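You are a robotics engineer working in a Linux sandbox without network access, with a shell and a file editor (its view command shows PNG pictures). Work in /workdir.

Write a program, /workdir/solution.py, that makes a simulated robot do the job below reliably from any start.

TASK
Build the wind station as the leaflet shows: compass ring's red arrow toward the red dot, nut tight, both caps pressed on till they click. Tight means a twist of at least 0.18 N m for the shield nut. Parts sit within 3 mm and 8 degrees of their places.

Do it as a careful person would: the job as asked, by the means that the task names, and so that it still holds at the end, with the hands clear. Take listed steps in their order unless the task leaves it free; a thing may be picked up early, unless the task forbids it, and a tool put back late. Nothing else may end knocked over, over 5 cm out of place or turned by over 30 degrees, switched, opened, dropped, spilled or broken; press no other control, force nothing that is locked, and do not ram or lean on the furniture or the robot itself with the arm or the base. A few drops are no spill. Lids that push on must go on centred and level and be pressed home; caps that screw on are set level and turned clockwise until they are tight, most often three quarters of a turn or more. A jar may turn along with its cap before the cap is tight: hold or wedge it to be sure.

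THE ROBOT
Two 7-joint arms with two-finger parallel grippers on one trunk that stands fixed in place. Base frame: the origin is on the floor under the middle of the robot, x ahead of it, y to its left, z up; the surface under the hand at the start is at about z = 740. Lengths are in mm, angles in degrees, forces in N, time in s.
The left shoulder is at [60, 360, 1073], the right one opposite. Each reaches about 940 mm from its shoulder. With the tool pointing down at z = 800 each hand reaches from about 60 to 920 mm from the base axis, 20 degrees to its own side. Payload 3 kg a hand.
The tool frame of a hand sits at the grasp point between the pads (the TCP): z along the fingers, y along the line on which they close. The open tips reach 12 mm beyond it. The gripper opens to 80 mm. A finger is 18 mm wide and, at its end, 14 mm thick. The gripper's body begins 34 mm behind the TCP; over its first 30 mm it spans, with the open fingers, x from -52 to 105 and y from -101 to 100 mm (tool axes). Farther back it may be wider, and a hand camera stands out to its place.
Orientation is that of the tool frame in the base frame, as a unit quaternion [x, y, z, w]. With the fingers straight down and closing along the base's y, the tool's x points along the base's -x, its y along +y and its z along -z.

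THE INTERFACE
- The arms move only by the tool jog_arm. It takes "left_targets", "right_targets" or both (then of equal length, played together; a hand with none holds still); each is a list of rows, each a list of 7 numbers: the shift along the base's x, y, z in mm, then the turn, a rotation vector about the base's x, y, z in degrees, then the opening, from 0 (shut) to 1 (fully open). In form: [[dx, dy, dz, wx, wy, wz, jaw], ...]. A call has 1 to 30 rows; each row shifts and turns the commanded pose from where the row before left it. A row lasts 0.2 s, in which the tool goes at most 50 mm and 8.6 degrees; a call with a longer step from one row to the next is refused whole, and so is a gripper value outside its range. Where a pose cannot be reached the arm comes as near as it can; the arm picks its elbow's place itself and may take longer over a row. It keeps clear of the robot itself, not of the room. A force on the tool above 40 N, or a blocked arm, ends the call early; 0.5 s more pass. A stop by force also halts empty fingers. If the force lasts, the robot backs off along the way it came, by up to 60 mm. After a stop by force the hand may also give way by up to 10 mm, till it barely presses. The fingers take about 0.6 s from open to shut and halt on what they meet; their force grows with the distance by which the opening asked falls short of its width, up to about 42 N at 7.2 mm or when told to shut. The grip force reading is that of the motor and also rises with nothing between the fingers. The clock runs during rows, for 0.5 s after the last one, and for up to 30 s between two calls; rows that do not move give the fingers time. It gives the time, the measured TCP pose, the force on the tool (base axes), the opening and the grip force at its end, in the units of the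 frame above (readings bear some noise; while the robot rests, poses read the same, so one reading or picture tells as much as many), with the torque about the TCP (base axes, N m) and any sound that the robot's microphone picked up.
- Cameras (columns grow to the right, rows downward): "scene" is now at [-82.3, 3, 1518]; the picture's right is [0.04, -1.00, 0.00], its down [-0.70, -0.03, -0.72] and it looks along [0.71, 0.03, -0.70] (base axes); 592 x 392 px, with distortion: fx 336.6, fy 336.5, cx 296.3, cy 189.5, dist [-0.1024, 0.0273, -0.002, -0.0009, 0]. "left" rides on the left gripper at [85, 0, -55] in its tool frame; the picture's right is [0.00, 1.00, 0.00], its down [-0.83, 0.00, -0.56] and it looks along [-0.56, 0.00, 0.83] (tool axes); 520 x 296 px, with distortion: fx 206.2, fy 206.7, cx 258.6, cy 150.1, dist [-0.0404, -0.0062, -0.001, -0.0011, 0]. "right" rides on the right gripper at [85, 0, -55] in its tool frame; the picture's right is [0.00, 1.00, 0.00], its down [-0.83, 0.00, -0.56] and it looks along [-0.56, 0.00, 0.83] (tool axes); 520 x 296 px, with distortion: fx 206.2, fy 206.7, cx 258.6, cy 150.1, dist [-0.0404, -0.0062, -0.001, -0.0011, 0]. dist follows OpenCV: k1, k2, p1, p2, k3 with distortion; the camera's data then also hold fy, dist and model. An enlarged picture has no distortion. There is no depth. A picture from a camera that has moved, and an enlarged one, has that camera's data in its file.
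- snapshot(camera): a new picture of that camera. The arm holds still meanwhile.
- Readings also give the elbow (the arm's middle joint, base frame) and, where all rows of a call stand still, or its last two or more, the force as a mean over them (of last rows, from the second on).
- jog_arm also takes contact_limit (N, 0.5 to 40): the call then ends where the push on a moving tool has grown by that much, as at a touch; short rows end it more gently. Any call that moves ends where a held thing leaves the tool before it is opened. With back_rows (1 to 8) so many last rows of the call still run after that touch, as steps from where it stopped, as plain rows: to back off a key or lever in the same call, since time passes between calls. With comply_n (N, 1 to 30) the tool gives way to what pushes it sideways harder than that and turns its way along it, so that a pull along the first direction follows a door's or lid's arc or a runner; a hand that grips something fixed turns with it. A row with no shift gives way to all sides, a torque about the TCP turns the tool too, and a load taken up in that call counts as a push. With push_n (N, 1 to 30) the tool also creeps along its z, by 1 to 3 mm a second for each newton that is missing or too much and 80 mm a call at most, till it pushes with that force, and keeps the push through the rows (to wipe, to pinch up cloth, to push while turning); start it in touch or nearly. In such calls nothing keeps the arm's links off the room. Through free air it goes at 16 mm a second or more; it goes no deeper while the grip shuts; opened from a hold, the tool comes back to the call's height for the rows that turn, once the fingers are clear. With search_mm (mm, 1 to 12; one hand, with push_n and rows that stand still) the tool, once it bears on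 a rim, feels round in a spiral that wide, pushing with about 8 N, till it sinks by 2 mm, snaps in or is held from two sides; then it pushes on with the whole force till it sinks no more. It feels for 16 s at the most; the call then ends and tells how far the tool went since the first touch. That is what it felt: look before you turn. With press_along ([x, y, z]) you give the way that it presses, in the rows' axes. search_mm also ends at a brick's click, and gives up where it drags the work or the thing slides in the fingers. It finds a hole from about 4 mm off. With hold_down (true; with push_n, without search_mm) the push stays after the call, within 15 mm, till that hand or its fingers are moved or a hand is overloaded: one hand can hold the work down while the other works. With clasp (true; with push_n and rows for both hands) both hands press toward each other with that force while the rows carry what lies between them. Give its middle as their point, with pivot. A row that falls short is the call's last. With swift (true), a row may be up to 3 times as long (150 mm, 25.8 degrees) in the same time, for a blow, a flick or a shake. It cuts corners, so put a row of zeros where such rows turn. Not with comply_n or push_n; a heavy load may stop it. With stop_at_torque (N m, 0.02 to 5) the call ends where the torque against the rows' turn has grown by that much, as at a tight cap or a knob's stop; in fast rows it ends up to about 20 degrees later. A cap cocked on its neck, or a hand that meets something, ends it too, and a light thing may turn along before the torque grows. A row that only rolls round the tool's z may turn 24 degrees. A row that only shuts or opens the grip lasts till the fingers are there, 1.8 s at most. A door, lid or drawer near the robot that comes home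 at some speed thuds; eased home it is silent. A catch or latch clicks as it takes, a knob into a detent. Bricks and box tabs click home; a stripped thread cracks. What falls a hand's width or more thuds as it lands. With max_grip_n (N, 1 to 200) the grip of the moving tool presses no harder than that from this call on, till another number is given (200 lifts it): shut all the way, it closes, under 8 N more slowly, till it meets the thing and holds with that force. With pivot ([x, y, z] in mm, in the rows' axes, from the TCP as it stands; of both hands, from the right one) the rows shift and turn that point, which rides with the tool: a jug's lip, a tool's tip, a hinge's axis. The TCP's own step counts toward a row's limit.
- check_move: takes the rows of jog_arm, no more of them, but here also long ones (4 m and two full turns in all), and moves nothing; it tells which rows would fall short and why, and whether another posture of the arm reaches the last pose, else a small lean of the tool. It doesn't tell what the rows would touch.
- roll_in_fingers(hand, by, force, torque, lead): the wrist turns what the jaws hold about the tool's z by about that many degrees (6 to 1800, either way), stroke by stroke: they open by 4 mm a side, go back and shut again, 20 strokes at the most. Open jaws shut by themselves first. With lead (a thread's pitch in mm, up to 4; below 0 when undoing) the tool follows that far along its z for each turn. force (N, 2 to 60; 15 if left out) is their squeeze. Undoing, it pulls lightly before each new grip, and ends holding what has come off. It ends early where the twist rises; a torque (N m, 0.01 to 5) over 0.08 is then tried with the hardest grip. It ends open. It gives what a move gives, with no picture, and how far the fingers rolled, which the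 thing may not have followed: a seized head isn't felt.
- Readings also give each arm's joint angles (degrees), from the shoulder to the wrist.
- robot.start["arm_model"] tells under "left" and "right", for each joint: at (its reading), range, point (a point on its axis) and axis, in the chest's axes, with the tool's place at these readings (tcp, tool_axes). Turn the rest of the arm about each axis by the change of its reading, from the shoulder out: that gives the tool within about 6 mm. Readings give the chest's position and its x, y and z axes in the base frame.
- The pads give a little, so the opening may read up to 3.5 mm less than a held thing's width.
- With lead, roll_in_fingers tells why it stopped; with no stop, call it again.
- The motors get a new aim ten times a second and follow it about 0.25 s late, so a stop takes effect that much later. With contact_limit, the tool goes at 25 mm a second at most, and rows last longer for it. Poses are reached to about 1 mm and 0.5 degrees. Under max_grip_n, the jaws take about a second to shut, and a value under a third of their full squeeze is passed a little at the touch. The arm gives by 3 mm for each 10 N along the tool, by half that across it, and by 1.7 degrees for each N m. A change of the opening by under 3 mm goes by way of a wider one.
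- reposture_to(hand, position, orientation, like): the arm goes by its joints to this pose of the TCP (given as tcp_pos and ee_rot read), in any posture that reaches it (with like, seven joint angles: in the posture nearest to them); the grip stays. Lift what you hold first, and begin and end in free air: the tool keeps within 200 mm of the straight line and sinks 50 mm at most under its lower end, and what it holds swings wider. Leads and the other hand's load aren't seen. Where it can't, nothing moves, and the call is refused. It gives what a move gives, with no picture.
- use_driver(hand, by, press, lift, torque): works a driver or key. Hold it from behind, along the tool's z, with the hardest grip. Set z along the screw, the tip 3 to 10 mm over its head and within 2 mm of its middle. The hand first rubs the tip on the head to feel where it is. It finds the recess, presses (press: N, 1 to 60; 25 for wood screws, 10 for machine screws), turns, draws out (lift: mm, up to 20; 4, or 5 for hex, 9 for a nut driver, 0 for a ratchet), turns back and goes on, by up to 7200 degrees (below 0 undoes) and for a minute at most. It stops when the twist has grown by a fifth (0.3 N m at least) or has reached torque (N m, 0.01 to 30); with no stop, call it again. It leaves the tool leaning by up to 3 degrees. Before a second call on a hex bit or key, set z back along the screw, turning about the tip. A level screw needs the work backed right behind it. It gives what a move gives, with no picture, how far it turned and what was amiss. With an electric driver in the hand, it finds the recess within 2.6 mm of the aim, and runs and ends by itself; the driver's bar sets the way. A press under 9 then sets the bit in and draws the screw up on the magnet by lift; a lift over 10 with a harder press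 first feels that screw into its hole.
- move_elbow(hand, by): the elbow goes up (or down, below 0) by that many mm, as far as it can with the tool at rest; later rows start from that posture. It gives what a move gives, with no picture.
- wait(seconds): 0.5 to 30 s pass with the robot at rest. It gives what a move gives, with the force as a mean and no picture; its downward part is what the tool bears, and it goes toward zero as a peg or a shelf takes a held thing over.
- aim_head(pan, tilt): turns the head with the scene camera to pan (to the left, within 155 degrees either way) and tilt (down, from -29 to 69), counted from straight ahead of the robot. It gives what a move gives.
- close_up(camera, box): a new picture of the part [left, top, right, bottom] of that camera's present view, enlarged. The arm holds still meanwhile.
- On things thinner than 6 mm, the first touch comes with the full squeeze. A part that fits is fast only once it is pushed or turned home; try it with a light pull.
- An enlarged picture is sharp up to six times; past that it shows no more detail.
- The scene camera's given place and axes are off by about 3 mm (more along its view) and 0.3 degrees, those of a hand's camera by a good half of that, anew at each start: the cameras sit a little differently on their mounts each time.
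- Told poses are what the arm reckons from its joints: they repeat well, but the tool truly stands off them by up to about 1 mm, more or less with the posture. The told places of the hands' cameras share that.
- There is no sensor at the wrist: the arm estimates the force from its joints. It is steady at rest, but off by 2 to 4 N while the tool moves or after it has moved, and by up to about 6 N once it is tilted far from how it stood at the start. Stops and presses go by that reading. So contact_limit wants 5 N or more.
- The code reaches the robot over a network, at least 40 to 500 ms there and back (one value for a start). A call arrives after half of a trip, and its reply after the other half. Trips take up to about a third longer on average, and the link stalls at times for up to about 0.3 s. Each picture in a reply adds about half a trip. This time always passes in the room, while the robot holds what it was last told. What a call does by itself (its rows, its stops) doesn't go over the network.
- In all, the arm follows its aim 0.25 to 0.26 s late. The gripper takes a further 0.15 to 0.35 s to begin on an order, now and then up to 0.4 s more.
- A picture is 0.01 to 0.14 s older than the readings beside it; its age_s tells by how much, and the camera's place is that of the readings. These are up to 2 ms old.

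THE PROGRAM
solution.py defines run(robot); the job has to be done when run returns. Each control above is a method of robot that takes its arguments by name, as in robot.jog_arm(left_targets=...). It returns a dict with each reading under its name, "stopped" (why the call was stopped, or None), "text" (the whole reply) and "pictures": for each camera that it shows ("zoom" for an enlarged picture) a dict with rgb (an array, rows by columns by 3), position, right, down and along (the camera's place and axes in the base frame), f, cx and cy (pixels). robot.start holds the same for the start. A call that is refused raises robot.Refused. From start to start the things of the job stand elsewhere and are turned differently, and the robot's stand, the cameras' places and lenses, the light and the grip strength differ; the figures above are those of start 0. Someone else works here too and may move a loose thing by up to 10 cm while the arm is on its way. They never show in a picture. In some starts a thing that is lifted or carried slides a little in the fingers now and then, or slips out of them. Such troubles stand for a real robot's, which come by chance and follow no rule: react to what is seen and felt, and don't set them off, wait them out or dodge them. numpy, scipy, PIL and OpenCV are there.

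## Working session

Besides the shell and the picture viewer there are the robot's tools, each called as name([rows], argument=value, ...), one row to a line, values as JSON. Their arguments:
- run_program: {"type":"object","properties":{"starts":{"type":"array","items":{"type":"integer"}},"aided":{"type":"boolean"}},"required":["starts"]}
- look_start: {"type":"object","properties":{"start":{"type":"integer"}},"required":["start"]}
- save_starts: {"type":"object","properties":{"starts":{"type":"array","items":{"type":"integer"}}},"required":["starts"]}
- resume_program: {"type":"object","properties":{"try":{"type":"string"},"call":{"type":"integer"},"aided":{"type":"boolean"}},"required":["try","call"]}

Start 0 reads:
clock: 0.0
left_tcp_pos: [543.3, 145.8, 1021.1]
left_ee_rot: [0.0, 1.0, 0.0, 0.0]
left_force: [0.0, 0.0, 0.0]
left_wrist_torque: [0.0, 0.0, 0.0]
left_width: 79.9
left_grip_force: 0.0
left_joint angles: [19.6, 0.0, 4.3, 126.3, 0.0, 53.8, 23.9]
left_elbow: [134.9, 327.2, 1389.0]
right_tcp_pos: [581.7, -274.6, 1008.7]
right_ee_rot: [0.002, 1.0, 0.0, 0.0]
right_force: [0.0, 0.0, 0.0]
right_wrist_torque: [0.0, 0.0, 0.0]
right_width: 79.9
right_grip_force: 0.1
right_joint angles: [5.5, 0.9, 3.8, 127.2, 0.0, 51.9, 9.5]
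right_elbow: [146.1, -346.0, 1388.0]
chest position: [-0.0, -0.1, 1073.2]
chest axes: [[1.0, -0.0002, 0.0], [0.0002, 1.0, 0.0], [0.0, 0.0, 1.0]]
head pan, tilt: [2.1, 44.3]
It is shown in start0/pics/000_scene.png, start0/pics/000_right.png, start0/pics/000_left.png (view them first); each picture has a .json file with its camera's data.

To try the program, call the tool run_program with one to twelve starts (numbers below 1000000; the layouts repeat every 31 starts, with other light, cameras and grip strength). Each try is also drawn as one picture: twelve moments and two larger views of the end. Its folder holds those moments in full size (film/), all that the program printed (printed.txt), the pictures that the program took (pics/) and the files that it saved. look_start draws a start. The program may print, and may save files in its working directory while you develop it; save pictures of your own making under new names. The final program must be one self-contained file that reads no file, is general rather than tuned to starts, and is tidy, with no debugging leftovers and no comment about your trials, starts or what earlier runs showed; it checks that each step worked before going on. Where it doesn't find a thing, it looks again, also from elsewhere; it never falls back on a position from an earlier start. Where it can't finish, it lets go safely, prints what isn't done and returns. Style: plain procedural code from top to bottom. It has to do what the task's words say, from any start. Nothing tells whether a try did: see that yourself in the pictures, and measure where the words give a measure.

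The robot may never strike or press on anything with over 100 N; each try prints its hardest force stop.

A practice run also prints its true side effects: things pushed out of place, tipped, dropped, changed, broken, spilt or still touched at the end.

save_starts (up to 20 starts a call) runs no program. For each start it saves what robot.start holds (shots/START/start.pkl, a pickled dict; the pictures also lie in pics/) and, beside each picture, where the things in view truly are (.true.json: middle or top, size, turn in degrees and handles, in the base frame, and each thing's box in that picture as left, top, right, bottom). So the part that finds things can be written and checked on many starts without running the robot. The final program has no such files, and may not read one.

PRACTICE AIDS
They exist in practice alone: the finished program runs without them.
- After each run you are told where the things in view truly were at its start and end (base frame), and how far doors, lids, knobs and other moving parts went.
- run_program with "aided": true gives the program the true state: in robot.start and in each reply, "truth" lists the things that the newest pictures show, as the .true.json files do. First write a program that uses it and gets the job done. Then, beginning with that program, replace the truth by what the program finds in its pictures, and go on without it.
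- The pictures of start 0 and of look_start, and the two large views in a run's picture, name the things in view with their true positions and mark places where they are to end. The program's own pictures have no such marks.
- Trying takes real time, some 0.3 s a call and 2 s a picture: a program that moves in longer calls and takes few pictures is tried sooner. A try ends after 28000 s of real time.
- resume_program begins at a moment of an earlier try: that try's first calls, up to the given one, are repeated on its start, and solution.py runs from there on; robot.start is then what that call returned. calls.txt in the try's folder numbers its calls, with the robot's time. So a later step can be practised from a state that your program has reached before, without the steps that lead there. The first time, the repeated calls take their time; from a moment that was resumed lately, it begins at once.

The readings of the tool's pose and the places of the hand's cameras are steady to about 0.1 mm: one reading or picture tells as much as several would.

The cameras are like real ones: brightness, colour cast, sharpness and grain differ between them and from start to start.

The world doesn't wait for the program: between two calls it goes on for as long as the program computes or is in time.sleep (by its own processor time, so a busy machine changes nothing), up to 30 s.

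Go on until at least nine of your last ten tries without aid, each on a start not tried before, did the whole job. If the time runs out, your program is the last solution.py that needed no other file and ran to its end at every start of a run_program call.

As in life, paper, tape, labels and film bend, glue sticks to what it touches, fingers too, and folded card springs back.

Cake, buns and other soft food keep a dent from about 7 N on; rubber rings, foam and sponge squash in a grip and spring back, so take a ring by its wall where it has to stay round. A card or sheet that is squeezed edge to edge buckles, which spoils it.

```bash
cd /workdir; ls -laR . | head -60; for f in start0/pics/*.json; do echo $f; cat $f; echo; done
```

```text
.:
total 16
drwxr-xr-x  4 agent agent 4096 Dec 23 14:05 .
drwxr-xr-x 22 root  root  4096 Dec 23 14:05 ..
drwxr-xr-x  2 agent agent 4096 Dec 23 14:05 pics
drwxr-xr-x  3 agent agent 4096 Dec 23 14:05 start0

./pics:
total 8
drwxr-xr-x 2 agent agent 4096 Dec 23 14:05 .
drwxr-xr-x 4 agent agent 4096 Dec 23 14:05 ..

./start0:
total 12
drwxr-xr-x 3 agent agent 4096 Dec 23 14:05 .
drwxr-xr-x 4 agent agent 4096 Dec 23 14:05 ..
drwxr-xr-x 2 agent agent 4096 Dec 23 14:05 pics

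./start0/pics:
total 836
drwxr-xr-x 2 agent agent   4096 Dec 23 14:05 .
drwxr-xr-x 3 agent agent   4096 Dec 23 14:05 ..
-rw-r--r-- 1 agent agent    272 Jan  1  1970 000_left.json
-rw-r--r-- 1 agent agent 252395 Jan  1  1970 000_left.png
-rw-r--r-- 1 agent agent    274 Jan  1  1970 000_right.json
-rw-r--r-- 1 agent agent 211076 Jan  1  1970 000_right.png
-rw-r--r-- 1 agent agent    271 Jan  1  1970 000_scene.json
-rw-r--r-- 1 agent agent 365291 Jan  1  1970 000_scene.png
start0/pics/000_left.json
{"position": [458.1, 144.7, 1076.8], "right": [0.0009, 1.0, 0.0008], "down": [0.8268, -0.0012, 0.5624], "along": [0.5624, 0.0002, -0.8269], "f": 206.2, "cx": 258.6, "cy": 150.1, "fy": 206.7, "dist": [-0.0404, -0.0062, -0.001, -0.0011, 0], "model": "radial", "age_s": 0.04}
start0/pics/000_right.json
{"position": [496.7, -274.8, 1063.1], "right": [0.0028, 1.0, 0.0013], "down": [0.8263, -0.0031, 0.5633], "along": [0.5633, -0.0005, -0.8263], "f": 206.2, "cx": 258.6, "cy": 150.1, "fy": 206.7, "dist": [-0.0404, -0.0062, -0.001, -0.0011, 0], "model": "radial", "age_s": 0.03}
start0/pics/000_scene.json
{"position": [-82.3, 3.0, 1518.0], "right": [0.0364, -0.9993, 0.0], "down": [-0.6985, -0.0254, -0.7151], "along": [0.7146, 0.026, -0.699], "f": 336.6, "cx": 296.3, "cy": 189.5, "fy": 336.5, "dist": [-0.1024, 0.0273, -0.002, -0.0009, 0], "model": "radial", "age_s": 0.055}
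```

View /workdir/start0/pics/000_scene.png

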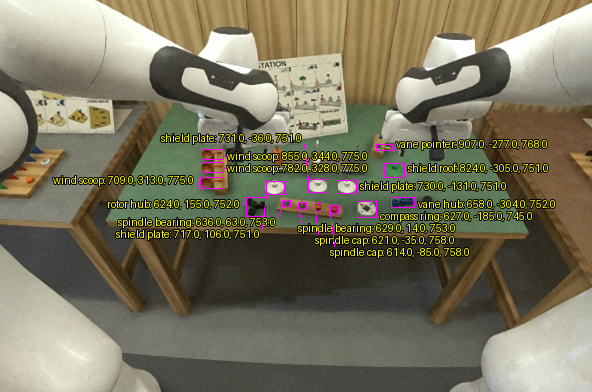

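View /workdir/start0/pics/000_right.png

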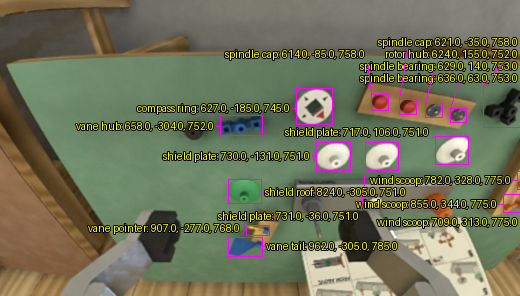

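View /workdir/start0/pics/000_left.png

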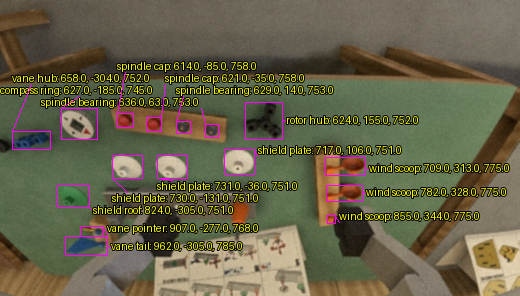

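save_starts(starts=[0,1,2,3,4,5,6,7,8,9,10,11])

```text
shots/0: start.pkl, pics/000_scene.true.json, pics/000_right.true.json, pics/000_left.true.json
shots/1: start.pkl, pics/000_scene.true.json, pics/000_right.true.json, pics/000_left.true.json
shots/2: start.pkl, pics/000_scene.true.json, pics/000_right.true.json, pics/000_left.true.json
shots/3: start.pkl, pics/000_scene.true.json, pics/000_right.true.json, pics/000_left.true.json
shots/4: start.pkl, pics/000_scene.true.json, pics/000_right.true.json, pics/000_left.true.json
shots/5: start.pkl, pics/000_scene.true.json, pics/000_right.true.json, pics/000_left.true.json
shots/6: start.pkl, pics/000_scene.true.json, pics/000_right.true.json, pics/000_left.true.json
shots/7: start.pkl, pics/000_scene.true.json, pics/000_right.true.json, pics/000_left.true.json
shots/8: start.pkl, pics/000_scene.true.json, pics/000_right.true.json, pics/000_left.true.json
shots/9: start.pkl, pics/000_scene.true.json, pics/000_right.true.json, pics/000_left.true.json
shots/10: start.pkl, pics/000_scene.true.json, pics/000_right.true.json, pics/000_left.true.json
shots/11: start.pkl, pics/000_scene.true.json, pics/000_right.true.json, pics/000_left.true.json
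```

look_start(start=0)

```text
clock: 0.0
left_tcp_pos: [543.3, 145.8, 1021.1]
left_ee_rot: [0.0, 1.0, 0.0, 0.0]
left_force: [0.0, 0.0, 0.0]
left_wrist_torque: [0.0, 0.0, 0.0]
left_width: 79.9
left_grip_force: 0.0
left_joint angles: [19.6, 0.0, 4.3, 126.3, 0.0, 53.8, 23.9]
left_elbow: [134.9, 327.2, 1389.0]
right_tcp_pos: [581.7, -274.6, 1008.7]
right_ee_rot: [0.002, 1.0, 0.0, 0.0]
right_force: [0.0, 0.0, 0.0]
right_wrist_torque: [0.0, 0.0, 0.0]
right_width: 79.9
right_grip_force: 0.1
right_joint angles: [5.5, 0.9, 3.8, 127.2, 0.0, 51.9, 9.5]
right_elbow: [146.1, -346.0, 1388.0]
chest position: [-0.0, -0.1, 1073.2]
chest axes: [[1.0, -0.0002, 0.0], [0.0002, 1.0, 0.0], [0.0, 0.0, 1.0]]
head pan, tilt: [2.1, 44.3]
pictures: runs/002_start0/pics/000_scene.png, runs/002_start0/pics/000_right.png, runs/002_start0/pics/000_left.png
```

```bash
cd /workdir; nproc; free -g; python3 -c "import cv2,scipy,numpy;print(cv2.__version__,scipy.__version__,numpy.__version__)"; pip list 2>/dev/null; ls -R shots/0; cat shots/0/pics/000_scene.true.json; python3 -c "
import pickle
d=pickle.load(open('shots/0/start.pkl','rb'))
for k,v in d.items():
    if k!='pictures': print(k,v)
for k,v in d['pictures'].items(): print(k,{a:(b if a!='rgb' else b.shape) for a,b in v.items()})
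"
```

```text
2
               total        used        free      shared  buff/cache   available
Mem:               3           0           3           0           0           3
Swap:              0           0           0
4.12.0 1.16.1 2.3.5
shots/0:
pics
start.pkl

shots/0/pics:
000_left.json
000_left.png
000_left.true.json
000_right.json
000_right.png
000_right.true.json
000_scene.json
000_scene.png
000_scene.true.json
{"time_s": 0.0, "things": [{"name": "spindle bearing", "centre": [636.0, 63.0, 753.0], "size": [22.0, 21.0, 7.0], "yaw": -98.0, "tilt": 0, "foot_top_z": [750.0, 757.0], "box": [282, 200, 290, 206]}, {"name": "spindle bearing", "centre": [629.0, 14.0, 753.0], "size": [22.0, 21.0, 7.0], "yaw": -98.0, "tilt": 0, "foot_top_z": [750.0, 757.0], "box": [298, 202, 306, 209]}, {"name": "rotor hub", "centre": [624.0, 155.0, 752.0], "size": [58.0, 67.0, 24.0], "yaw": -76.0, "tilt": 0, "foot_top_z": [740.0, 764.0], "box": [246, 197, 267, 216]}, {"name": "wind scoop", "centre": [709.0, 313.0, 775.0], "size": [74.0, 26.0, 43.0], "yaw": 102.0, "tilt": 3, "foot_top_z": [751.0, 798.0], "box": [200, 177, 223, 188]}, {"name": "wind scoop", "centre": [782.0, 328.0, 775.0], "size": [74.0, 26.0, 43.0], "yaw": 102.0, "tilt": 3, "foot_top_z": [751.0, 798.0], "box": [201, 162, 223, 172]}, {"name": "wind scoop", "centre": [855.0, 344.0, 775.0], "size": [74.0, 26.0, 43.0], "yaw": 102.0, "tilt": 3, "foot_top_z": [751.0, 798.0], "box": [201, 149, 223, 159]}, {"name": "compass ring", "centre": [627.0, -185.0, 745.0], "size": [58.0, 53.0, 10.0], "yaw": -45.0, "tilt": 0, "foot_top_z": [740.0, 750.0], "box": [357, 201, 376, 217]}, {"name": "vane hub", "centre": [658.0, -304.0, 752.0], "size": [68.0, 18.0, 24.0], "yaw": -79.0, "tilt": 0, "foot_top_z": [740.0, 764.0], "box": [391, 197,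 414, 207]}, {"name": "vane tail", "centre": [962.0, -305.0, 785.0], "size": [77.0, 13.0, 60.0], "yaw": -106.0, "tilt": 3, "foot_top_z": [753.0, 817.0]}, {"name": "vane pointer", "centre": [907.0, -277.0, 768.0], "size": [54.0, 13.0, 26.0], "yaw": -106.0, "tilt": 3, "foot_top_z": [754.0, 783.0], "box": [376, 144, 392, 150]}, {"name": "shield plate", "centre": [717.0, 106.0, 751.0], "size": [62.0, 59.0, 23.0], "yaw": -82.0, "tilt": 0, "foot_top_z": [740.0, 763.0], "box": [266, 181, 284, 194]}, {"name": "shield plate", "centre": [731.0, -36.0, 751.0], "size": [62.0, 59.0, 23.0], "yaw": -78.0, "tilt": 0, "foot_top_z": [740.0, 763.0], "box": [308, 179, 327, 192]}, {"name": "shield plate", "centre": [730.0, -131.0, 751.0], "size": [62.0, 59.0, 23.0], "yaw": -103.0, "tilt": 0, "foot_top_z": [740.0, 763.0], "box": [337, 180, 356, 193]}, {"name": "shield roof", "centre": [824.0, -305.0, 751.0], "size": [72.0, 68.0, 23.0], "yaw": -104.0, "tilt": 0, "foot_top_z": [740.0, 763.0], "box": [384, 163, 404, 177]}, {"name": "spindle cap", "centre": [621.0, -35.0, 758.0], "size": [21.0, 21.0, 16.0], "yaw": -98.0, "tilt": 0, "foot_top_z": [750.0, 766.0], "box": [315, 203, 321, 211]}, {"name": "spindle cap", "centre": [614.0, -85.0, 758.0], "size": [21.0, 21.0, 16.0], "yaw": -98.0, "tilt": 0, "foot_top_z": [750.0, 766.0], "box": [330, 205, 338, 213]}]}stopped None
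text clock: 0.0
left_tcp_pos: [543.3, 145.8, 1021.1]
left_ee_rot: [0.0, 1.0, 0.0, 0.0]
left_force: [0.0, 0.0, 0.0]
left_wrist_torque: [0.0, 0.0, 0.0]
left_width: 79.9
left_grip_force: 0.0
left_joint angles: [19.6, 0.0, 4.3, 126.3, 0.0, 53.8, 23.9]
left_elbow: [134.9, 327.2, 1389.0]
right_tcp_pos: [581.7, -274.6, 1008.7]
right_ee_rot: [0.002, 1.0, 0.0, 0.0]
right_force: [0.0, 0.0, 0.0]
right_wrist_torque: [0.0, 0.0, 0.0]
right_width: 79.9
right_grip_force: 0.1
right_joint angles: [5.5, 0.9, 3.8, 127.2, 0.0, 51.9, 9.5]
right_elbow: [146.1, -346.0, 1388.0]
chest position: [-0.0, -0.1, 1073.2]
chest axes: [[1.0, -0.0002, 0.0], [0.0002, 1.0, 0.0], [0.0, 0.0, 1.0]]
head pan, tilt: [2.1, 44.3]
clock 0.0
left_tcp_pos [543.3, 145.8, 1021.1]
left_ee_rot [0.0, 1.0, 0.0, 0.0]
left_force [0.0, 0.0, 0.0]
left_wrist_torque [0.0, 0.0, 0.0]
left_width 79.9
left_grip_force 0.0
left_joint angles [19.6, 0.0, 4.3, 126.3, 0.0, 53.8, 23.9]
left_elbow [134.9, 327.2, 1389.0]
right_tcp_pos [581.7, -274.6, 1008.7]
right_ee_rot [0.002, 1.0, 0.0, 0.0]
right_force [0.0, 0.0, 0.0]
right_wrist_torque [0.0, 0.0, 0.0]
right_width 79.9
right_grip_force 0.1
right_joint angles [5.5, 0.9, 3.8, 127.2, 0.0, 51.9, 9.5]
right_elbow [146.1, -346.0, 1388.0]
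chest position [-0.0, -0.1, 1073.2]
chest axes [[1.0, -0.0002, 0.0], [0.0002, 1.0, 0.0], [0.0, 0.0, 1.0]]
head pan, tilt [2.1, 44.3]
arm_model {'left': {'at': [19.63, -0.04, 4.26, 126.32, -0.03, 53.75, 23.87], 'range': [[-164.0, 164.0], [-99.0, 99.0], [-164.0, 164.0], [6.0, 174.0], [-164.0, 164.0], [-33.0, 179.0], [-209.0, 119.0]], 'point': [[60.0, 360.0, 0.0], [60.0, 360.0, 0.0], [59.8, 360.1, 316.0], [135.2, 326.7, 316.1], [462.9, 181.6, 155.3], [462.9, 181.6, 155.3], [543.3, 146.0, 48.3]], 'axis': [[0.0, 0.0, -1.0], [0.3359, 0.9419, 0.0], [0.0006, -0.0002, -1.0], [0.4049, 0.9143, 0.0], [-0.7371, 0.3264, 0.5918], [0.4052, 0.9142, 0.0004], [0.0004, -0.0006, 1.0]], 'slides': [False, False, False, False, False, False, False], 'tcp': [543.3, 146.0, -51.7], 'tool_axes': [[-1.0, 0.0007, 0.0004], [0.0007, 1.0, 0.0006], [-0.0004, 0.0006, -1.0]]}, 'right': {'at': [5.5, 0.92, 3.81, 127.17, -0.03, 51.87, 9.46], 'range': [[-164.0, 164.0], [-99.0, 99.0], [-164.0, 164.0], [6.0, 174.0], [-164.0, 164.0], [-33.0, 179.0], [-209.0, 119.0]], 'point': [[60.0, -360.0, 0.0], [60.0, -360.0, 0.0], [65.0, -359.5, 316.0], [146.4, -346.2, 314.6], [494.9, -288.9, 142.7], [494.9, -288.9, 142.7], [581.8, -274.6, 35.8]], 'axis': [[0.0, 0.0, 1.0], [-0.0958, 0.9954, 0.0], [0.0159, 0.0015, 0.9999], [-0.1616, 0.9869, 0.0011], [0.7766, 0.1279, -0.6169], [-0.162, 0.9868, 0.0006], [0.0006, 0.0007, -1.0]], 'slides': [False, False, False, False, False, False, False], 'tcp': [581.8, -274.5, -64.2], 'tool_axes': [[-1.0, 0.0025, -0.0006], [0.0025, 1.0, 0.0007], [0.0006, 0.0007, -1.0]]}}
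scene {'position': array([ -82.3,    3. , 1518. ]), 'right': array([ 0.0364, -0.9993,  0.    ]), 'down': array([-0.6985, -0.0254, -0.7151]), 'along': array([ 0.7146,  0.026 , -0.699 ]), 'f': 336.6, 'cx': 296.3, 'cy': 189.5, 'fy': 336.5, 'dist': array([-0.1024,  0.0273, -0.002 , -0.0009,  0.    ]), 'model': 'radial', 'age_s': 0.055, 'rgb': (392, 592, 3)}
right {'position': array([ 496.7, -274.8, 1063.1]), 'right': array([0.0028, 1.    , 0.0013]), 'down': array([ 0.8263, -0.0031,  0.5633]), 'along': array([ 5.633e-01, -5.000e-04, -8.263e-01]), 'f': 206.2, 'cx': 258.6, 'cy': 150.1, 'fy': 206.7, 'dist': array([-0.0404, -0.0062, -0.001 , -0.0011,  0.    ]), 'model': 'radial', 'age_s': 0.03, 'rgb': (296, 520, 3)}
left {'position': array([ 458.1,  144.7, 1076.8]), 'right': array([9.e-04, 1.e+00, 8.e-04]), 'down': array([ 0.8268, -0.0012,  0.5624]), 'along': array([ 5.624e-01,  2.000e-04, -8.269e-01]), 'f': 206.2, 'cx': 258.6, 'cy': 150.1, 'fy': 206.7, 'dist': array([-0.0404, -0.0062, -0.001 , -0.0011,  0.    ]), 'model': 'radial', 'age_s': 0.04, 'rgb': (296, 520, 3)}
```

```bash
cd /workdir; python3 -c "
from PIL import Image
W=Image.new('RGB',(592*3,392*4))
for i in range(12):
    W.paste(Image.open(f'shots/{i}/pics/000_scene.png'),(592*(i%3),392*(i//3)))
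W.save('/tmp/m.png')
"
```

```text
(no output)
```

View /tmp/m.png

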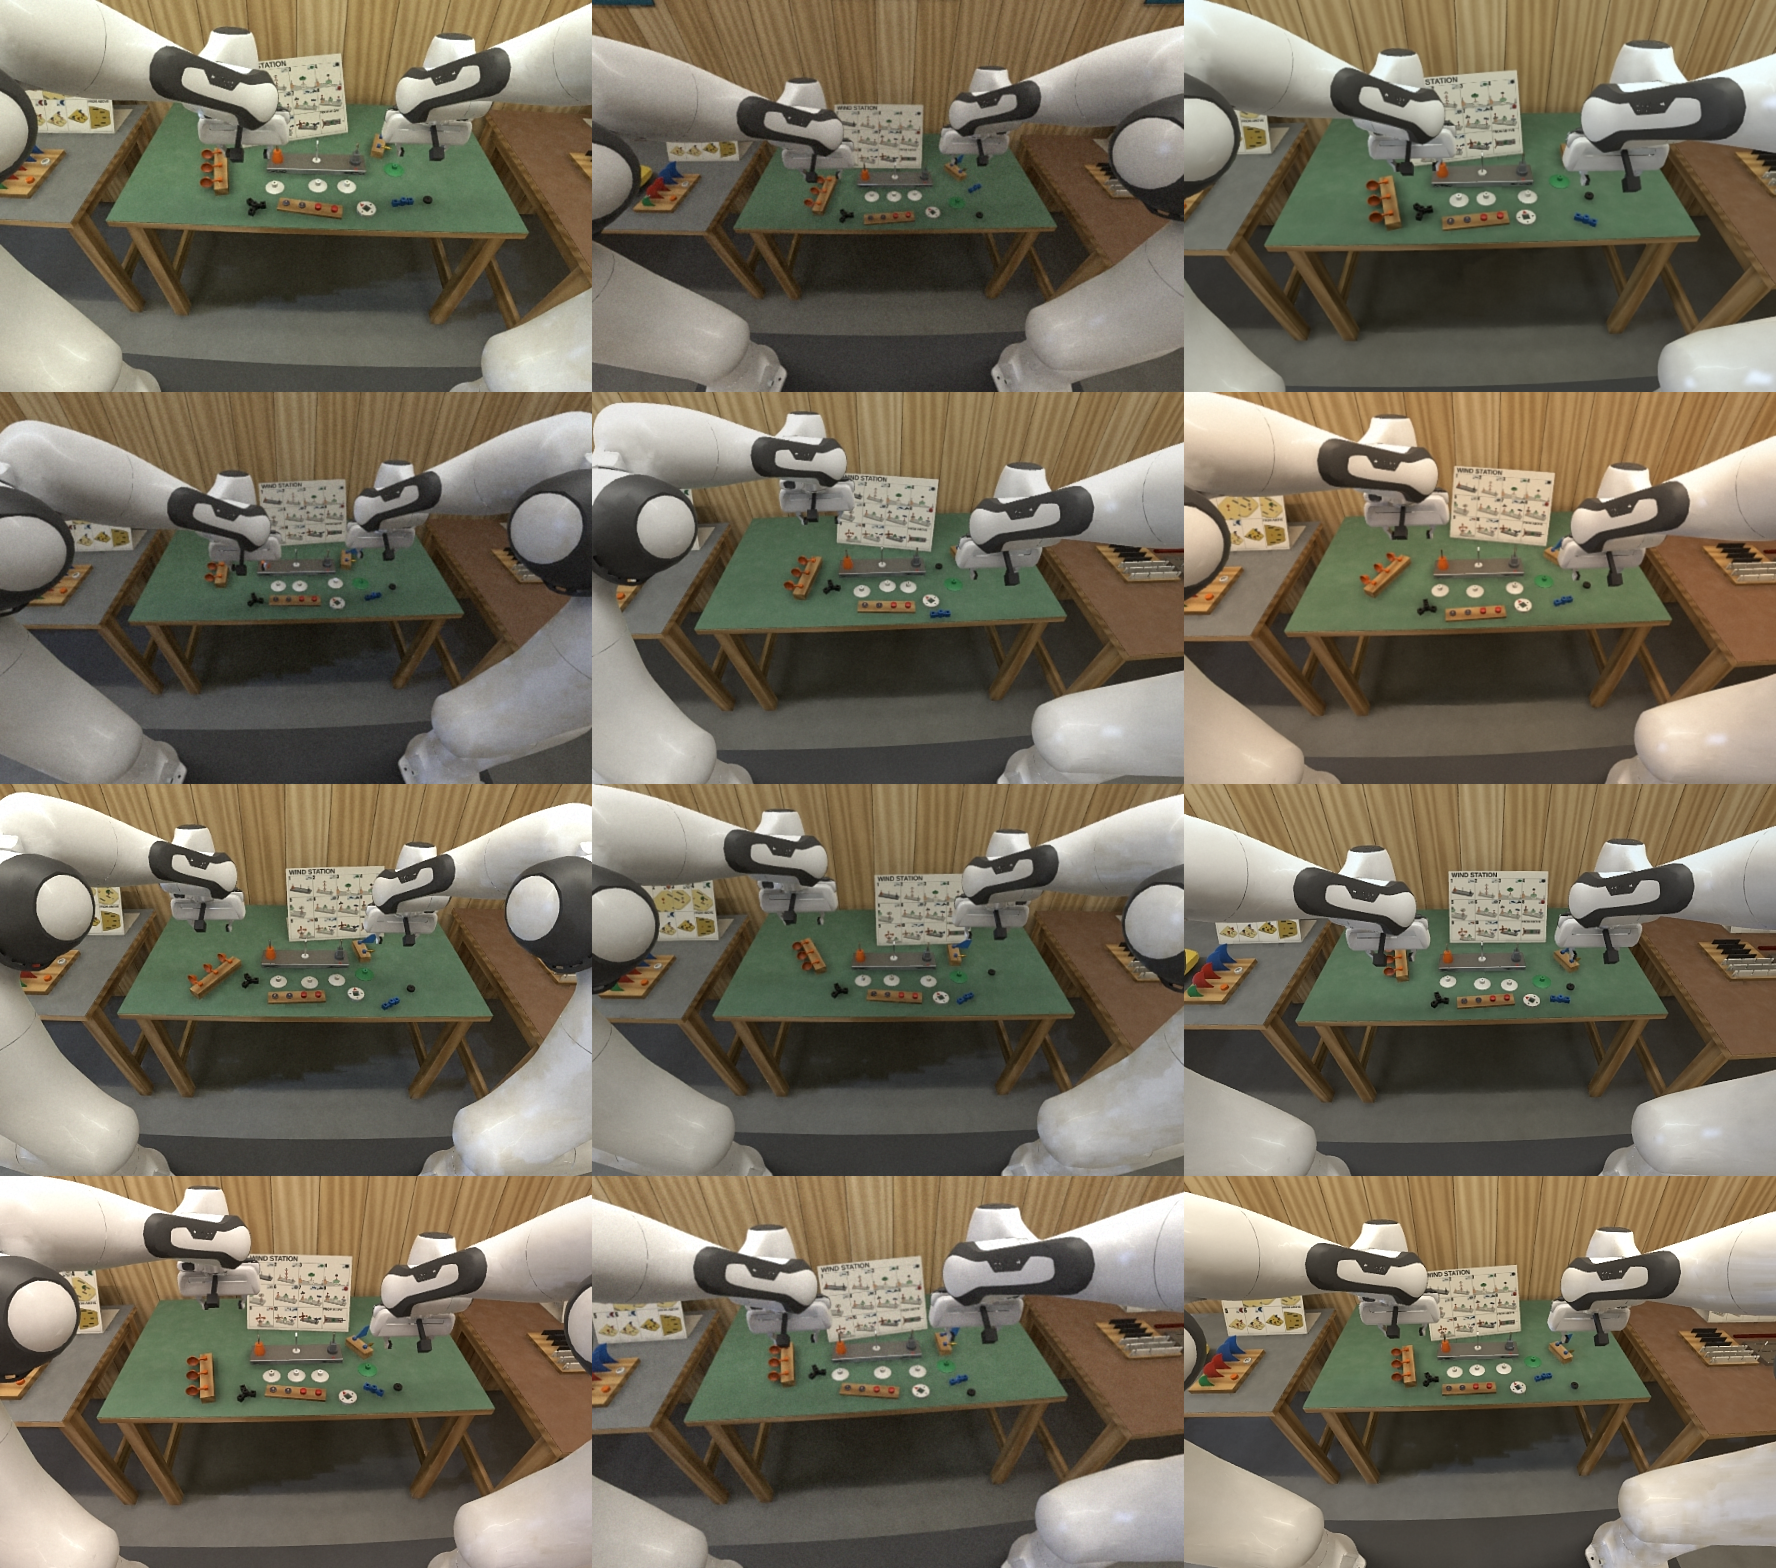

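```bash
cd /workdir; cat > solution.py <<'EOF'
import numpy as np, pickle
from PIL import Image
from scipy.spatial.transform import Rotation as Rot

def run(robot):
    st = dict(robot.start)
    def move(hand, p, R=None, jaw=1):
        p0 = np.array(st[hand+'_tcp_pos']); R0 = Rot.from_quat(st[hand+'_ee_rot'])
        w = np.zeros(3) if R is None else (R*R0.inv()).as_rotvec(degrees=True)
        d = np.array(p)-p0
        n = int(max(np.linalg.norm(d)/40, np.linalg.norm(w)/8))+1
        rows = [list(d/n)+list(w/n)+[jaw]]*n
        r = robot.jog_arm(**{hand+'_targets': rows})
        st.update(r)
        print(r['text'])
        print({k:(v if k not in('pictures','text','truth') else list(v) if k=='pictures' else '') for k,v in r.items()})
        return r
    move('left', [450, 500, 1020])
    move('right', [450, -500, 1020])
    r = robot.snapshot(camera='scene')
    print(r['text'])
    for t in r['truth'] if isinstance(r['truth'], list) else [r['truth']]: print(t)
    for box in ([240,48,355,145],[245,50,300,95],[295,50,350,95],[245,95,300,140],[295,95,350,140],[260,130,375,200],[190,140,280,225],[355,125,445,225],[265,175,365,225]):
        r = robot.close_up(camera='scene', box=box)
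        print(r['text'])
        print({k:(v if k!='rgb' else v.shape) for k,v in r['pictures']['zoom'].items()})
EOF
```

```text
(no output)
```

run_program(starts=[0], aided=true)

```text
start 0: the program ran to its end; ended at 10 s after 12 calls; force stops 0; side effects: none; picture: runs/003_start0/film.png
truly, at the start (base frame, mm): spindle bearing middle [636.0, 63.0, 753.0], turned -98.0 degrees; spindle bearing middle [629.0, 14.0, 753.0], turned -98.0 degrees; rotor hub middle [624.0, 155.0, 752.0], turned -76.0 degrees; wind scoop middle [709.0, 313.0, 775.0], turned 102.0 degrees; wind scoop middle [782.0, 328.0, 775.0], turned 102.0 degrees; wind scoop middle [855.0, 344.0, 775.0], turned 102.0 degrees; compass ring middle [627.0, -185.0, 745.0], turned -45.0 degrees; vane hub middle [658.0, -304.0, 752.0], turned -79.0 degrees; vane tail middle [962.0, -305.0, 785.0], turned -106.0 degrees; vane pointer middle [907.0, -277.0, 768.0], turned -106.0 degrees; shield plate middle [717.0, 106.0, 751.0], turned -82.0 degrees; shield plate middle [731.0, -36.0, 751.0], turned -78.0 degrees; shield plate middle [730.0, -131.0, 751.0], turned -103.0 degrees; shield roof middle [824.0, -305.0, 751.0], turned -104.0 degrees; spindle cap middle [621.0, -35.0, 758.0], turned -98.0 degrees; spindle cap middle [614.0, -85.0, 758.0], turned -98.0 degrees
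truly, at the end (base frame, mm): spindle bearing middle [636.0, 63.0, 753.0], turned -98.0 degrees; spindle bearing middle [629.0, 14.0, 753.0], turned -98.0 degrees; rotor hub middle [624.0, 155.0, 752.0], turned -76.0 degrees; wind scoop middle [709.0, 313.0, 775.0], turned 102.0 degrees; wind scoop middle [782.0, 328.0, 775.0], turned 102.0 degrees; wind scoop middle [855.0, 344.0, 775.0], turned 102.0 degrees; compass ring middle [627.0, -185.0, 745.0], turned -45.0 degrees; vane hub middle [658.0, -304.0, 752.0], turned -79.0 degrees; vane tail middle [962.0, -305.0, 785.0], turned -106.0 degrees; vane pointer middle [907.0, -277.0, 768.0], turned -106.0 degrees; shield plate middle [717.0, 106.0, 751.0], turned -82.0 degrees; shield plate middle [731.0, -36.0, 751.0], turned -78.0 degrees; shield plate middle [730.0, -131.0, 751.0], turned -103.0 degrees; shield roof middle [824.0, -305.0, 751.0], turned -104.0 degrees; spindle cap middle [621.0, -35.0, 758.0], turned -98.0 degrees; spindle cap middle [614.0, -85.0, 758.0], turned -98.0 degrees
f': 1326.0, 'cx': 290.8, 'cy': 567.9, 'age_s': 0.034, 'rgb': (393, 592, 3)}
8.39 times; it has an f, cx and cy of its own
{'position': array([ -82.3,    3. , 1518. ]), 'right': array([ 0.0366, -0.9993,  0.    ]), 'down': array([-0.6985, -0.0256, -0.7151]), 'along': array([ 0.7146,  0.0262, -0.699 ]), 'f': 2825.4, 'cx': 498.8, 'cy': 1190.7, 'age_s': 0.054, 'rgb': (393, 592, 3)}
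8.36 times; it has an f, cx and cy of its own
{'position': array([ -82.3,    3. , 1518. ]), 'right': array([ 0.0366, -0.9993,  0.    ]), 'down': array([-0.6985, -0.0256, -0.7151]), 'along': array([ 0.7146,  0.0262, -0.699 ]), 'f': 2814.3, 'cx': 72.5, 'cy': 1187.5, 'age_s': 0.054, 'rgb': (393, 592, 3)}
8.58 times; it has an f, cx and cy of its own
{'position': array([ -82.3,    3. , 1518. ]), 'right': array([ 0.0366, -0.9993,  0.    ]), 'down': array([-0.6985, -0.0256, -0.7151]), 'along': array([ 0.7146,  0.0262, -0.699 ]), 'f': 2888.3, 'cx': 502.1, 'cy': 817.5, 'age_s': 0.037, 'rgb': (393, 592, 3)}
8.56 times; it has an f, cx and cy of its own
{'position': array([ -82.3,    3. , 1518. ]), 'right': array([ 0.0366, -0.9993,  0.    ]), 'down': array([-0.6985, -0.0256, -0.7151]), 'along': array([ 0.7146,  0.0262, -0.699 ]), 'f': 2882.5, 'cx': 69.1, 'cy': 816.6, 'age_s': 0.033, 'rgb': (393, 592, 3)}
5.11 times; it has an f, cx and cy of its own
{'position': array([ -82.3,    3. , 1518. ]), 'right': array([ 0.0366, -0.9993,  0.    ]), 'down': array([-0.6985, -0.0256, -0.7151]), 'along': array([ 0.7146,  0.0262, -0.699 ]), 'f': 1721.5, 'cx': 186.0, 'cy': 322.4, 'age_s': 0.03, 'rgb': (393, 592, 3)}
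4.56 times; it has an f, cx and cy of its own
{'position': array([ -82.3,    3. , 1518. ]), 'right': array([ 0.0366, -0.9993,  0.    ]), 'down': array([-0.6985, -0.0256, -0.7151]), 'along': array([ 0.7146,  0.0262, -0.699 ]), 'f': 1535.8, 'cx': 578.1, 'cy': 228.1, 'age_s': 0.039, 'rgb': (393, 592, 3)}
3.83 times; it has an f, cx and cy of its own
{'position': array([ -82.3,    3. , 1518. ]), 'right': array([ 0.0366, -0.9993,  0.    ]), 'down': array([-0.6985, -0.0256, -0.7151]), 'along': array([ 0.7146,  0.0262, -0.699 ]), 'f': 1290.1, 'cx': -108.8, 'cy': 252.6, 'age_s': 0.049, 'rgb': (393, 592, 3)}
5.89 times; it has an f, cx and cy of its own
{'position': array([ -82.3,    3. , 1518. ]), 'right': array([ 0.0366, -0.9993,  0.    ]), 'down': array([-0.6985, -0.0256, -0.7151]), 'along': array([ 0.7146,  0.0262, -0.699 ]), 'f': 1981.5, 'cx': 184.7, 'cy': 133.7, 'age_s': 0.056, 'rgb': (393, 592, 3)}
```

```bash
cd /workdir; ls -R runs/003_start0; head -c 9000 runs/003_start0/printed.txt; cat runs/003_start0/calls.txt | cut -c1-200
cat > mont.py <<'EOF'
import sys
from PIL import Image, ImageDraw
def mont(files, cols, out='/tmp/m.png', scale=1.0, label=True):
    ims=[Image.open(f).convert('RGB') for f in files]
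    if scale!=1: ims=[i.resize((int(i.width*scale),int(i.height*scale)),Image.LANCZOS) for i in ims]
    w=max(i.width for i in ims);h=max(i.height for i in ims)
    rows=(len(ims)+cols-1)//cols
    W=Image.new('RGB',(w*cols,h*rows))
    for k,i in enumerate(ims):
        if label: ImageDraw.Draw(i).text((2,2),files[k].split('/')[-1],fill=(255,255,0))
        W.paste(i,(w*(k%cols),h*(k//cols)))
    W.save(out)
if __name__=='__main__':
    mont(sys.argv[3:],int(sys.argv[1]),scale=float(sys.argv[2]))
EOF
```

```text
runs/003_start0:
calls.txt
film
film.png
pics
printed.txt
solution.py

runs/003_start0/film:
00_0s.png
01_0s.png
02_6s.png
03_6s.png
04_6s.png
05_6s.png
06_7s.png
07_7s.png
08_7s.png
09_7s.png
10_10s.png
11_10s.png

runs/003_start0/pics:
000_left.json
000_left.png
000_right.json
000_right.png
000_scene.json
000_scene.png
004_scene.json
004_scene.png
005_zoom.json
005_zoom.png
006_zoom.json
006_zoom.png
007_zoom.json
007_zoom.png
008_zoom.json
008_zoom.png
009_zoom.json
009_zoom.png
010_zoom.json
010_zoom.png
011_zoom.json
011_zoom.png
012_zoom.json
012_zoom.png
013_zoom.json
013_zoom.png
clock: 3.4
left_tcp_pos: [451.0, 499.3, 1020.7]
left_ee_rot: [0.001, 1.0, 0.0, 0.0]
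left_force: [1.6, -0.4, 0.3]
left_wrist_torque: [-0.01, 0.18, -0.13]
left_width: 79.9
left_grip_force: 0.2
left_joint angles: [-0.3, -20.4, -19.0, 147.1, -8.3, 52.6, -13.2]
left_elbow: [22.9, 387.0, 1395.8]
right_tcp_pos: [581.5, -274.5, 1008.7]
right_ee_rot: [0.002, 1.0, 0.0, 0.0]
right_force: [1.1, -0.9, -2.2]
right_wrist_torque: [0.09, 0.11, 0.01]
right_width: 79.9
right_grip_force: 0.0
right_joint angles: [5.5, 0.9, 3.8, 127.2, 0.0, 51.9, 9.5]
right_elbow: [146.1, -346.0, 1388.0]
left joints allow a turn about the tool's z of: [230.0, -140.0]
chest position: [-0.0, -0.1, 1073.2]
chest axes: [[1.0, 0.0, 0.0], [0.0, 1.0, 0.0], [0.0, 0.0, 1.0]]
head pan, tilt: [2.1, 44.3]
{'stopped': None, 'text': '', 'clock': 3.4, 'left_tcp_pos': [451.0, 499.3, 1020.7], 'left_ee_rot': [0.001, 1.0, 0.0, 0.0], 'left_force': [1.6, -0.4, 0.3], 'left_wrist_torque': [-0.01, 0.18, -0.13], 'left_width': 79.9, 'left_grip_force': 0.2, 'left_joint angles': [-0.3, -20.4, -19.0, 147.1, -8.3, 52.6, -13.2], 'left_elbow': [22.9, 387.0, 1395.8], 'right_tcp_pos': [581.5, -274.5, 1008.7], 'right_ee_rot': [0.002, 1.0, 0.0, 0.0], 'right_force': [1.1, -0.9, -2.2], 'right_wrist_torque': [0.09, 0.11, 0.01], 'right_width': 79.9, 'right_grip_force': 0.0, 'right_joint angles': [5.5, 0.9, 3.8, 127.2, 0.0, 51.9, 9.5], 'right_elbow': [146.1, -346.0, 1388.0], "left joints allow a turn about the tool's z of": [230.0, -140.0], 'chest position': [-0.0, -0.1, 1073.2], 'chest axes': [[1.0, 0.0, 0.0], [0.0, 1.0, 0.0], [0.0, 0.0, 1.0]], 'head pan, tilt': [2.1, 44.3], 'truth': '', 'pictures': []}
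clock: 6.3
left_tcp_pos: [451.3, 499.3, 1020.4]
left_ee_rot: [0.0, 1.0, 0.0, 0.0]
left_force: [2.7, -0.2, -0.1]
left_wrist_torque: [-0.03, 0.36, 0.01]
left_width: 79.9
left_grip_force: 0.0
left_joint angles: [-0.3, -20.3, -19.0, 147.1, -8.2, 52.5, -13.2]
left_elbow: [22.9, 387.0, 1395.8]
right_tcp_pos: [450.8, -499.1, 1019.7]
right_ee_rot: [0.001, 1.0, 0.001, 0.0]
right_force: [0.5, 0.0, -0.6]
right_wrist_torque: [0.05, 0.15, 0.02]
right_width: 79.9
right_grip_force: 0.0
right_joint angles: [-7.7, -19.7, -11.8, 147.3, -4.9, 52.1, -15.7]
right_elbow: [28.0, -372.8, 1398.1]
right joints allow a turn about the tool's z of: [140.0, -230.0]
chest position: [-0.0, -0.1, 1073.2]
chest axes: [[1.0, 0.0, 0.0], [0.0, 1.0, 0.0], [0.0, 0.0, 1.0]]
head pan, tilt: [2.1, 44.3]
{'stopped': None, 'text': '', 'clock': 6.3, 'left_tcp_pos': [451.3, 499.3, 1020.4], 'left_ee_rot': [0.0, 1.0, 0.0, 0.0], 'left_force': [2.7, -0.2, -0.1], 'left_wrist_torque': [-0.03, 0.36, 0.01], 'left_width': 79.9, 'left_grip_force': 0.0, 'left_joint angles': [-0.3, -20.3, -19.0, 147.1, -8.2, 52.5, -13.2], 'left_elbow': [22.9, 387.0, 1395.8], 'right_tcp_pos': [450.8, -499.1, 1019.7], 'right_ee_rot': [0.001, 1.0, 0.001, 0.0], 'right_force': [0.5, 0.0, -0.6], 'right_wrist_torque': [0.05, 0.15, 0.02], 'right_width': 79.9, 'right_grip_force': 0.0, 'right_joint angles': [-7.7, -19.7, -11.8, 147.3, -4.9, 52.1, -15.7], 'right_elbow': [28.0, -372.8, 1398.1], "right joints allow a turn about the tool's z of": [140.0, -230.0], 'chest position': [-0.0, -0.1, 1073.2], 'chest axes': [[1.0, 0.0, 0.0], [0.0, 1.0, 0.0], [0.0, 0.0, 1.0]], 'head pan, tilt': [2.1, 44.3], 'truth': '', 'pictures': []}
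taken
{'name': 'spindle bearing', 'centre': [636.0, 63.0, 753.0], 'size': [22.0, 21.0, 7.0], 'yaw': -98.0, 'tilt': 0, 'foot_top_z': [750.0, 757.0]}
{'name': 'spindle bearing', 'centre': [629.0, 14.0, 753.0], 'size': [22.0, 21.0, 7.0], 'yaw': -98.0, 'tilt': 0, 'foot_top_z': [750.0, 757.0]}
{'name': 'rotor hub', 'centre': [624.0, 155.0, 752.0], 'size': [58.0, 67.0, 24.0], 'yaw': -76.0, 'tilt': 0, 'foot_top_z': [740.0, 764.0]}
{'name': 'wind scoop', 'centre': [709.0, 313.0, 775.0], 'size': [74.0, 26.0, 43.0], 'yaw': 102.0, 'tilt': 3, 'foot_top_z': [751.0, 798.0]}
{'name': 'wind scoop', 'centre': [782.0, 328.0, 775.0], 'size': [74.0, 26.0, 43.0], 'yaw': 102.0, 'tilt': 3, 'foot_top_z': [751.0, 798.0]}
{'name': 'wind scoop', 'centre': [855.0, 344.0, 775.0], 'size': [74.0, 26.0, 43.0], 'yaw': 102.0, 'tilt': 3, 'foot_top_z': [751.0, 798.0]}
{'name': 'compass ring', 'centre': [627.0, -185.0, 745.0], 'size': [58.0, 53.0, 10.0], 'yaw': -45.0, 'tilt': 0, 'foot_top_z': [740.0, 750.0]}
{'name': 'vane hub', 'centre': [658.0, -304.0, 752.0], 'size': [68.0, 18.0, 24.0], 'yaw': -79.0, 'tilt': 0, 'foot_top_z': [740.0, 764.0]}
{'name': 'vane tail', 'centre': [962.0, -305.0, 785.0], 'size': [77.0, 13.0, 60.0], 'yaw': -106.0, 'tilt': 3, 'foot_top_z': [753.0, 817.0]}
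{'name': 'vane pointer', 'centre': [907.0, -277.0, 768.0], 'size': [54.0, 13.0, 26.0], 'yaw': -106.0, 'tilt': 3, 'foot_top_z': [754.0, 783.0]}
{'name': 'shield plate', 'centre': [717.0, 106.0, 751.0], 'size': [62.0, 59.0, 23.0], 'yaw': -82.0, 'tilt': 0, 'foot_top_z': [740.0, 763.0]}
{'name': 'shield plate', 'centre': [731.0, -36.0, 751.0], 'size': [62.0, 59.0, 23.0], 'yaw': -78.0, 'tilt': 0, 'foot_top_z': [740.0, 763.0]}
{'name': 'shield plate', 'centre': [730.0, -131.0, 751.0], 'size': [62.0, 59.0, 23.0], 'yaw': -103.0, 'tilt': 0, 'foot_top_z': [740.0, 763.0]}
{'name': 'shield roof', 'centre': [824.0, -305.0, 751.0], 'size': [72.0, 68.0, 23.0], 'yaw': -104.0, 'tilt': 0, 'foot_top_z': [740.0, 763.0]}
{'name': 'spindle cap', 'centre': [621.0, -35.0, 758.0], 'size': [21.0, 21.0, 16.0], 'yaw': -98.0, 'tilt': 0, 'foot_top_z': [750.0, 766.0]}
{'name': 'spindle cap', 'centre': [614.0, -85.0, 758.0], 'size': [21.0, 21.0, 16.0], 'yaw': -98.0, 'tilt': 0, 'foot_top_z': [750.0, 766.0]}
3.94 times; it has an f, cx and cy of its own
{'position': array([ -82.3,    3. , 1518. ]), 'right': array([ 0.0366, -0.9993,  0.    ]), 'down': array([-0.6985, -0.0256, -0.7151]), 'along': array([ 0.7146,  0.0262, -0.699 ]), 'f': 1326.0, 'cx': 290.8, 'cy': 567.9, 'age_s': 0.034, 'rgb': (393, 592, 3)}
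8.39 times; it has an f, cx and cy of its own
{'position': array([ -82.3,    3. , 1518. ]), 'right': array([ 0.0366, -0.9993,  0.    ]), 'down': array([-0.6985, -0.0256, -0.7151]), 'along': array([ 0.7146,  0.0262, -0.699 ]), 'f': 2825.4, 'cx': 498.8, 'cy': 1190.7, 'age_s': 0.054, 'rgb': (393, 592, 3)}
8.36 times; it has an f, cx and cy of its own
{'position': array([ -82.3,    3. , 1518. ]), 'right': array([ 0.0366, -0.9993,  0.    ]), 'down': array([-0.6985, -0.0256, -0.7151]), 'along': array([ 0.7146,  0.0262, -0.699 ]), 'f': 2814.3, 'cx': 72.5, 'cy': 1187.5, 'age_s': 0.054, 'rgb': (393, 592, 3)}
8.58 times; it has an f, cx and cy of its own
{'position': array([ -82.3,    3. , 1518. ]), 'right': array([ 0.0366, -0.9993,  0.    ]), 'down': array([-0.6985, -0.0256, -0.7151]), 'along': array([ 0.7146,  0.0262, -0.699 ]), 'f': 2888.3, 'cx': 502.1, 'cy': 817.5, 'age_s': 0.037, 'rgb': (393, 592, 3)}
8.56 times; it has an f, cx and cy of its own
{'position': array([ -82.3,    3. , 1518. ]), 'right': array([ 0.0366, -0.9993,  0.    ]), 'down': array([-0.6985, -0.0256, -0.7151]), 'along': array([ 0.7146,  0.0262, -0.699 ]), 'f': 2882.5, 'cx': 69.1, 'cy': 816.6, 'age_s': 0.033, 'rgb': (393, 592, 3)}
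5.11 times; it has an f, cx and cy of its own
{'position': array([ -82.3,    3. , 1518. ]), 'right': array([ 0.0366, -0.9993,  0.    ]), 'down': array([-0.6985, -0.0256, -0.7151]), 'along': array([ 0.7146,  0.0262, -0.699 ]), 'f': 1721.5, 'cx': 186.0, 'cy': 322.4, 'age_s': 0.03, 'rgb': (393, 592, 3)}
4.56 times; it has an f, cx and cy of its own
{'position': array([ -82.3,    3. , 1518. ]), 'right': array([ 0.0366, -0.9993,  0.    ]), 'down': array([-0.6985, -0.0256, -0.7151]), 'along': array([ 0.7146,  0.0262, -0.699 ]), 'f': 1535.8, 'cx': 578.1, 'cy': 228.1, 'age_s': 0.039, 'rgb': (393, 592, 3)}
3.83 times; it has an f, cx and cy of its own
{'position': array([ -82.3,    3. , 1518. ]), 'right': array([ 0.0366, -0.9993,  0.    ]), 'down': array([-0.6985, -0.0256, -0.7151]), 'along': array([ 0.7146,  0.0262, -0.699 ]), 'f': 1290.1, 'cx': -108.8, 'cy': 252.6, 'age_s': 0.049, 'rgb': (393, 592, 3)}
5.89 times; it has an f, cx and cy of its own
{'position': array([ -82.3,    3. , 1518. ]), 'right': array([ 0.0366, -0.9993,  0.    ]), 'down': array([-0.6985, -0.0256, -0.7151]), 'along': array([ 0.7146,  0.0262, -0.699 ]), 'f': 1981.5, 'cx': 184.7, 'cy': 133.7, 'age_s': 0.056, 'rgb': (393, 592, 3)}
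1 3.4 s jog_arm
2 6.3 s jog_arm
3 6.5 s snapshot
4 6.8 s close_up
5 7.2 s close_up
6 7.5 s close_up
7 7.8 s close_up
8 8.2 s close_up
9 8.5 s close_up
10 8.8 s close_up
11 9.1 s close_up
12 9.4 s close_up
```

```bash
cd /workdir; P=runs/003_start0/pics; python3 mont.py 2 1.6 $P/00[6-9]_zoom.png; cp /tmp/m.png /tmp/m1.png;  python3 mont.py 2 1.4 $P/01[0-3]_zoom.png
```

```text
(no output)
```

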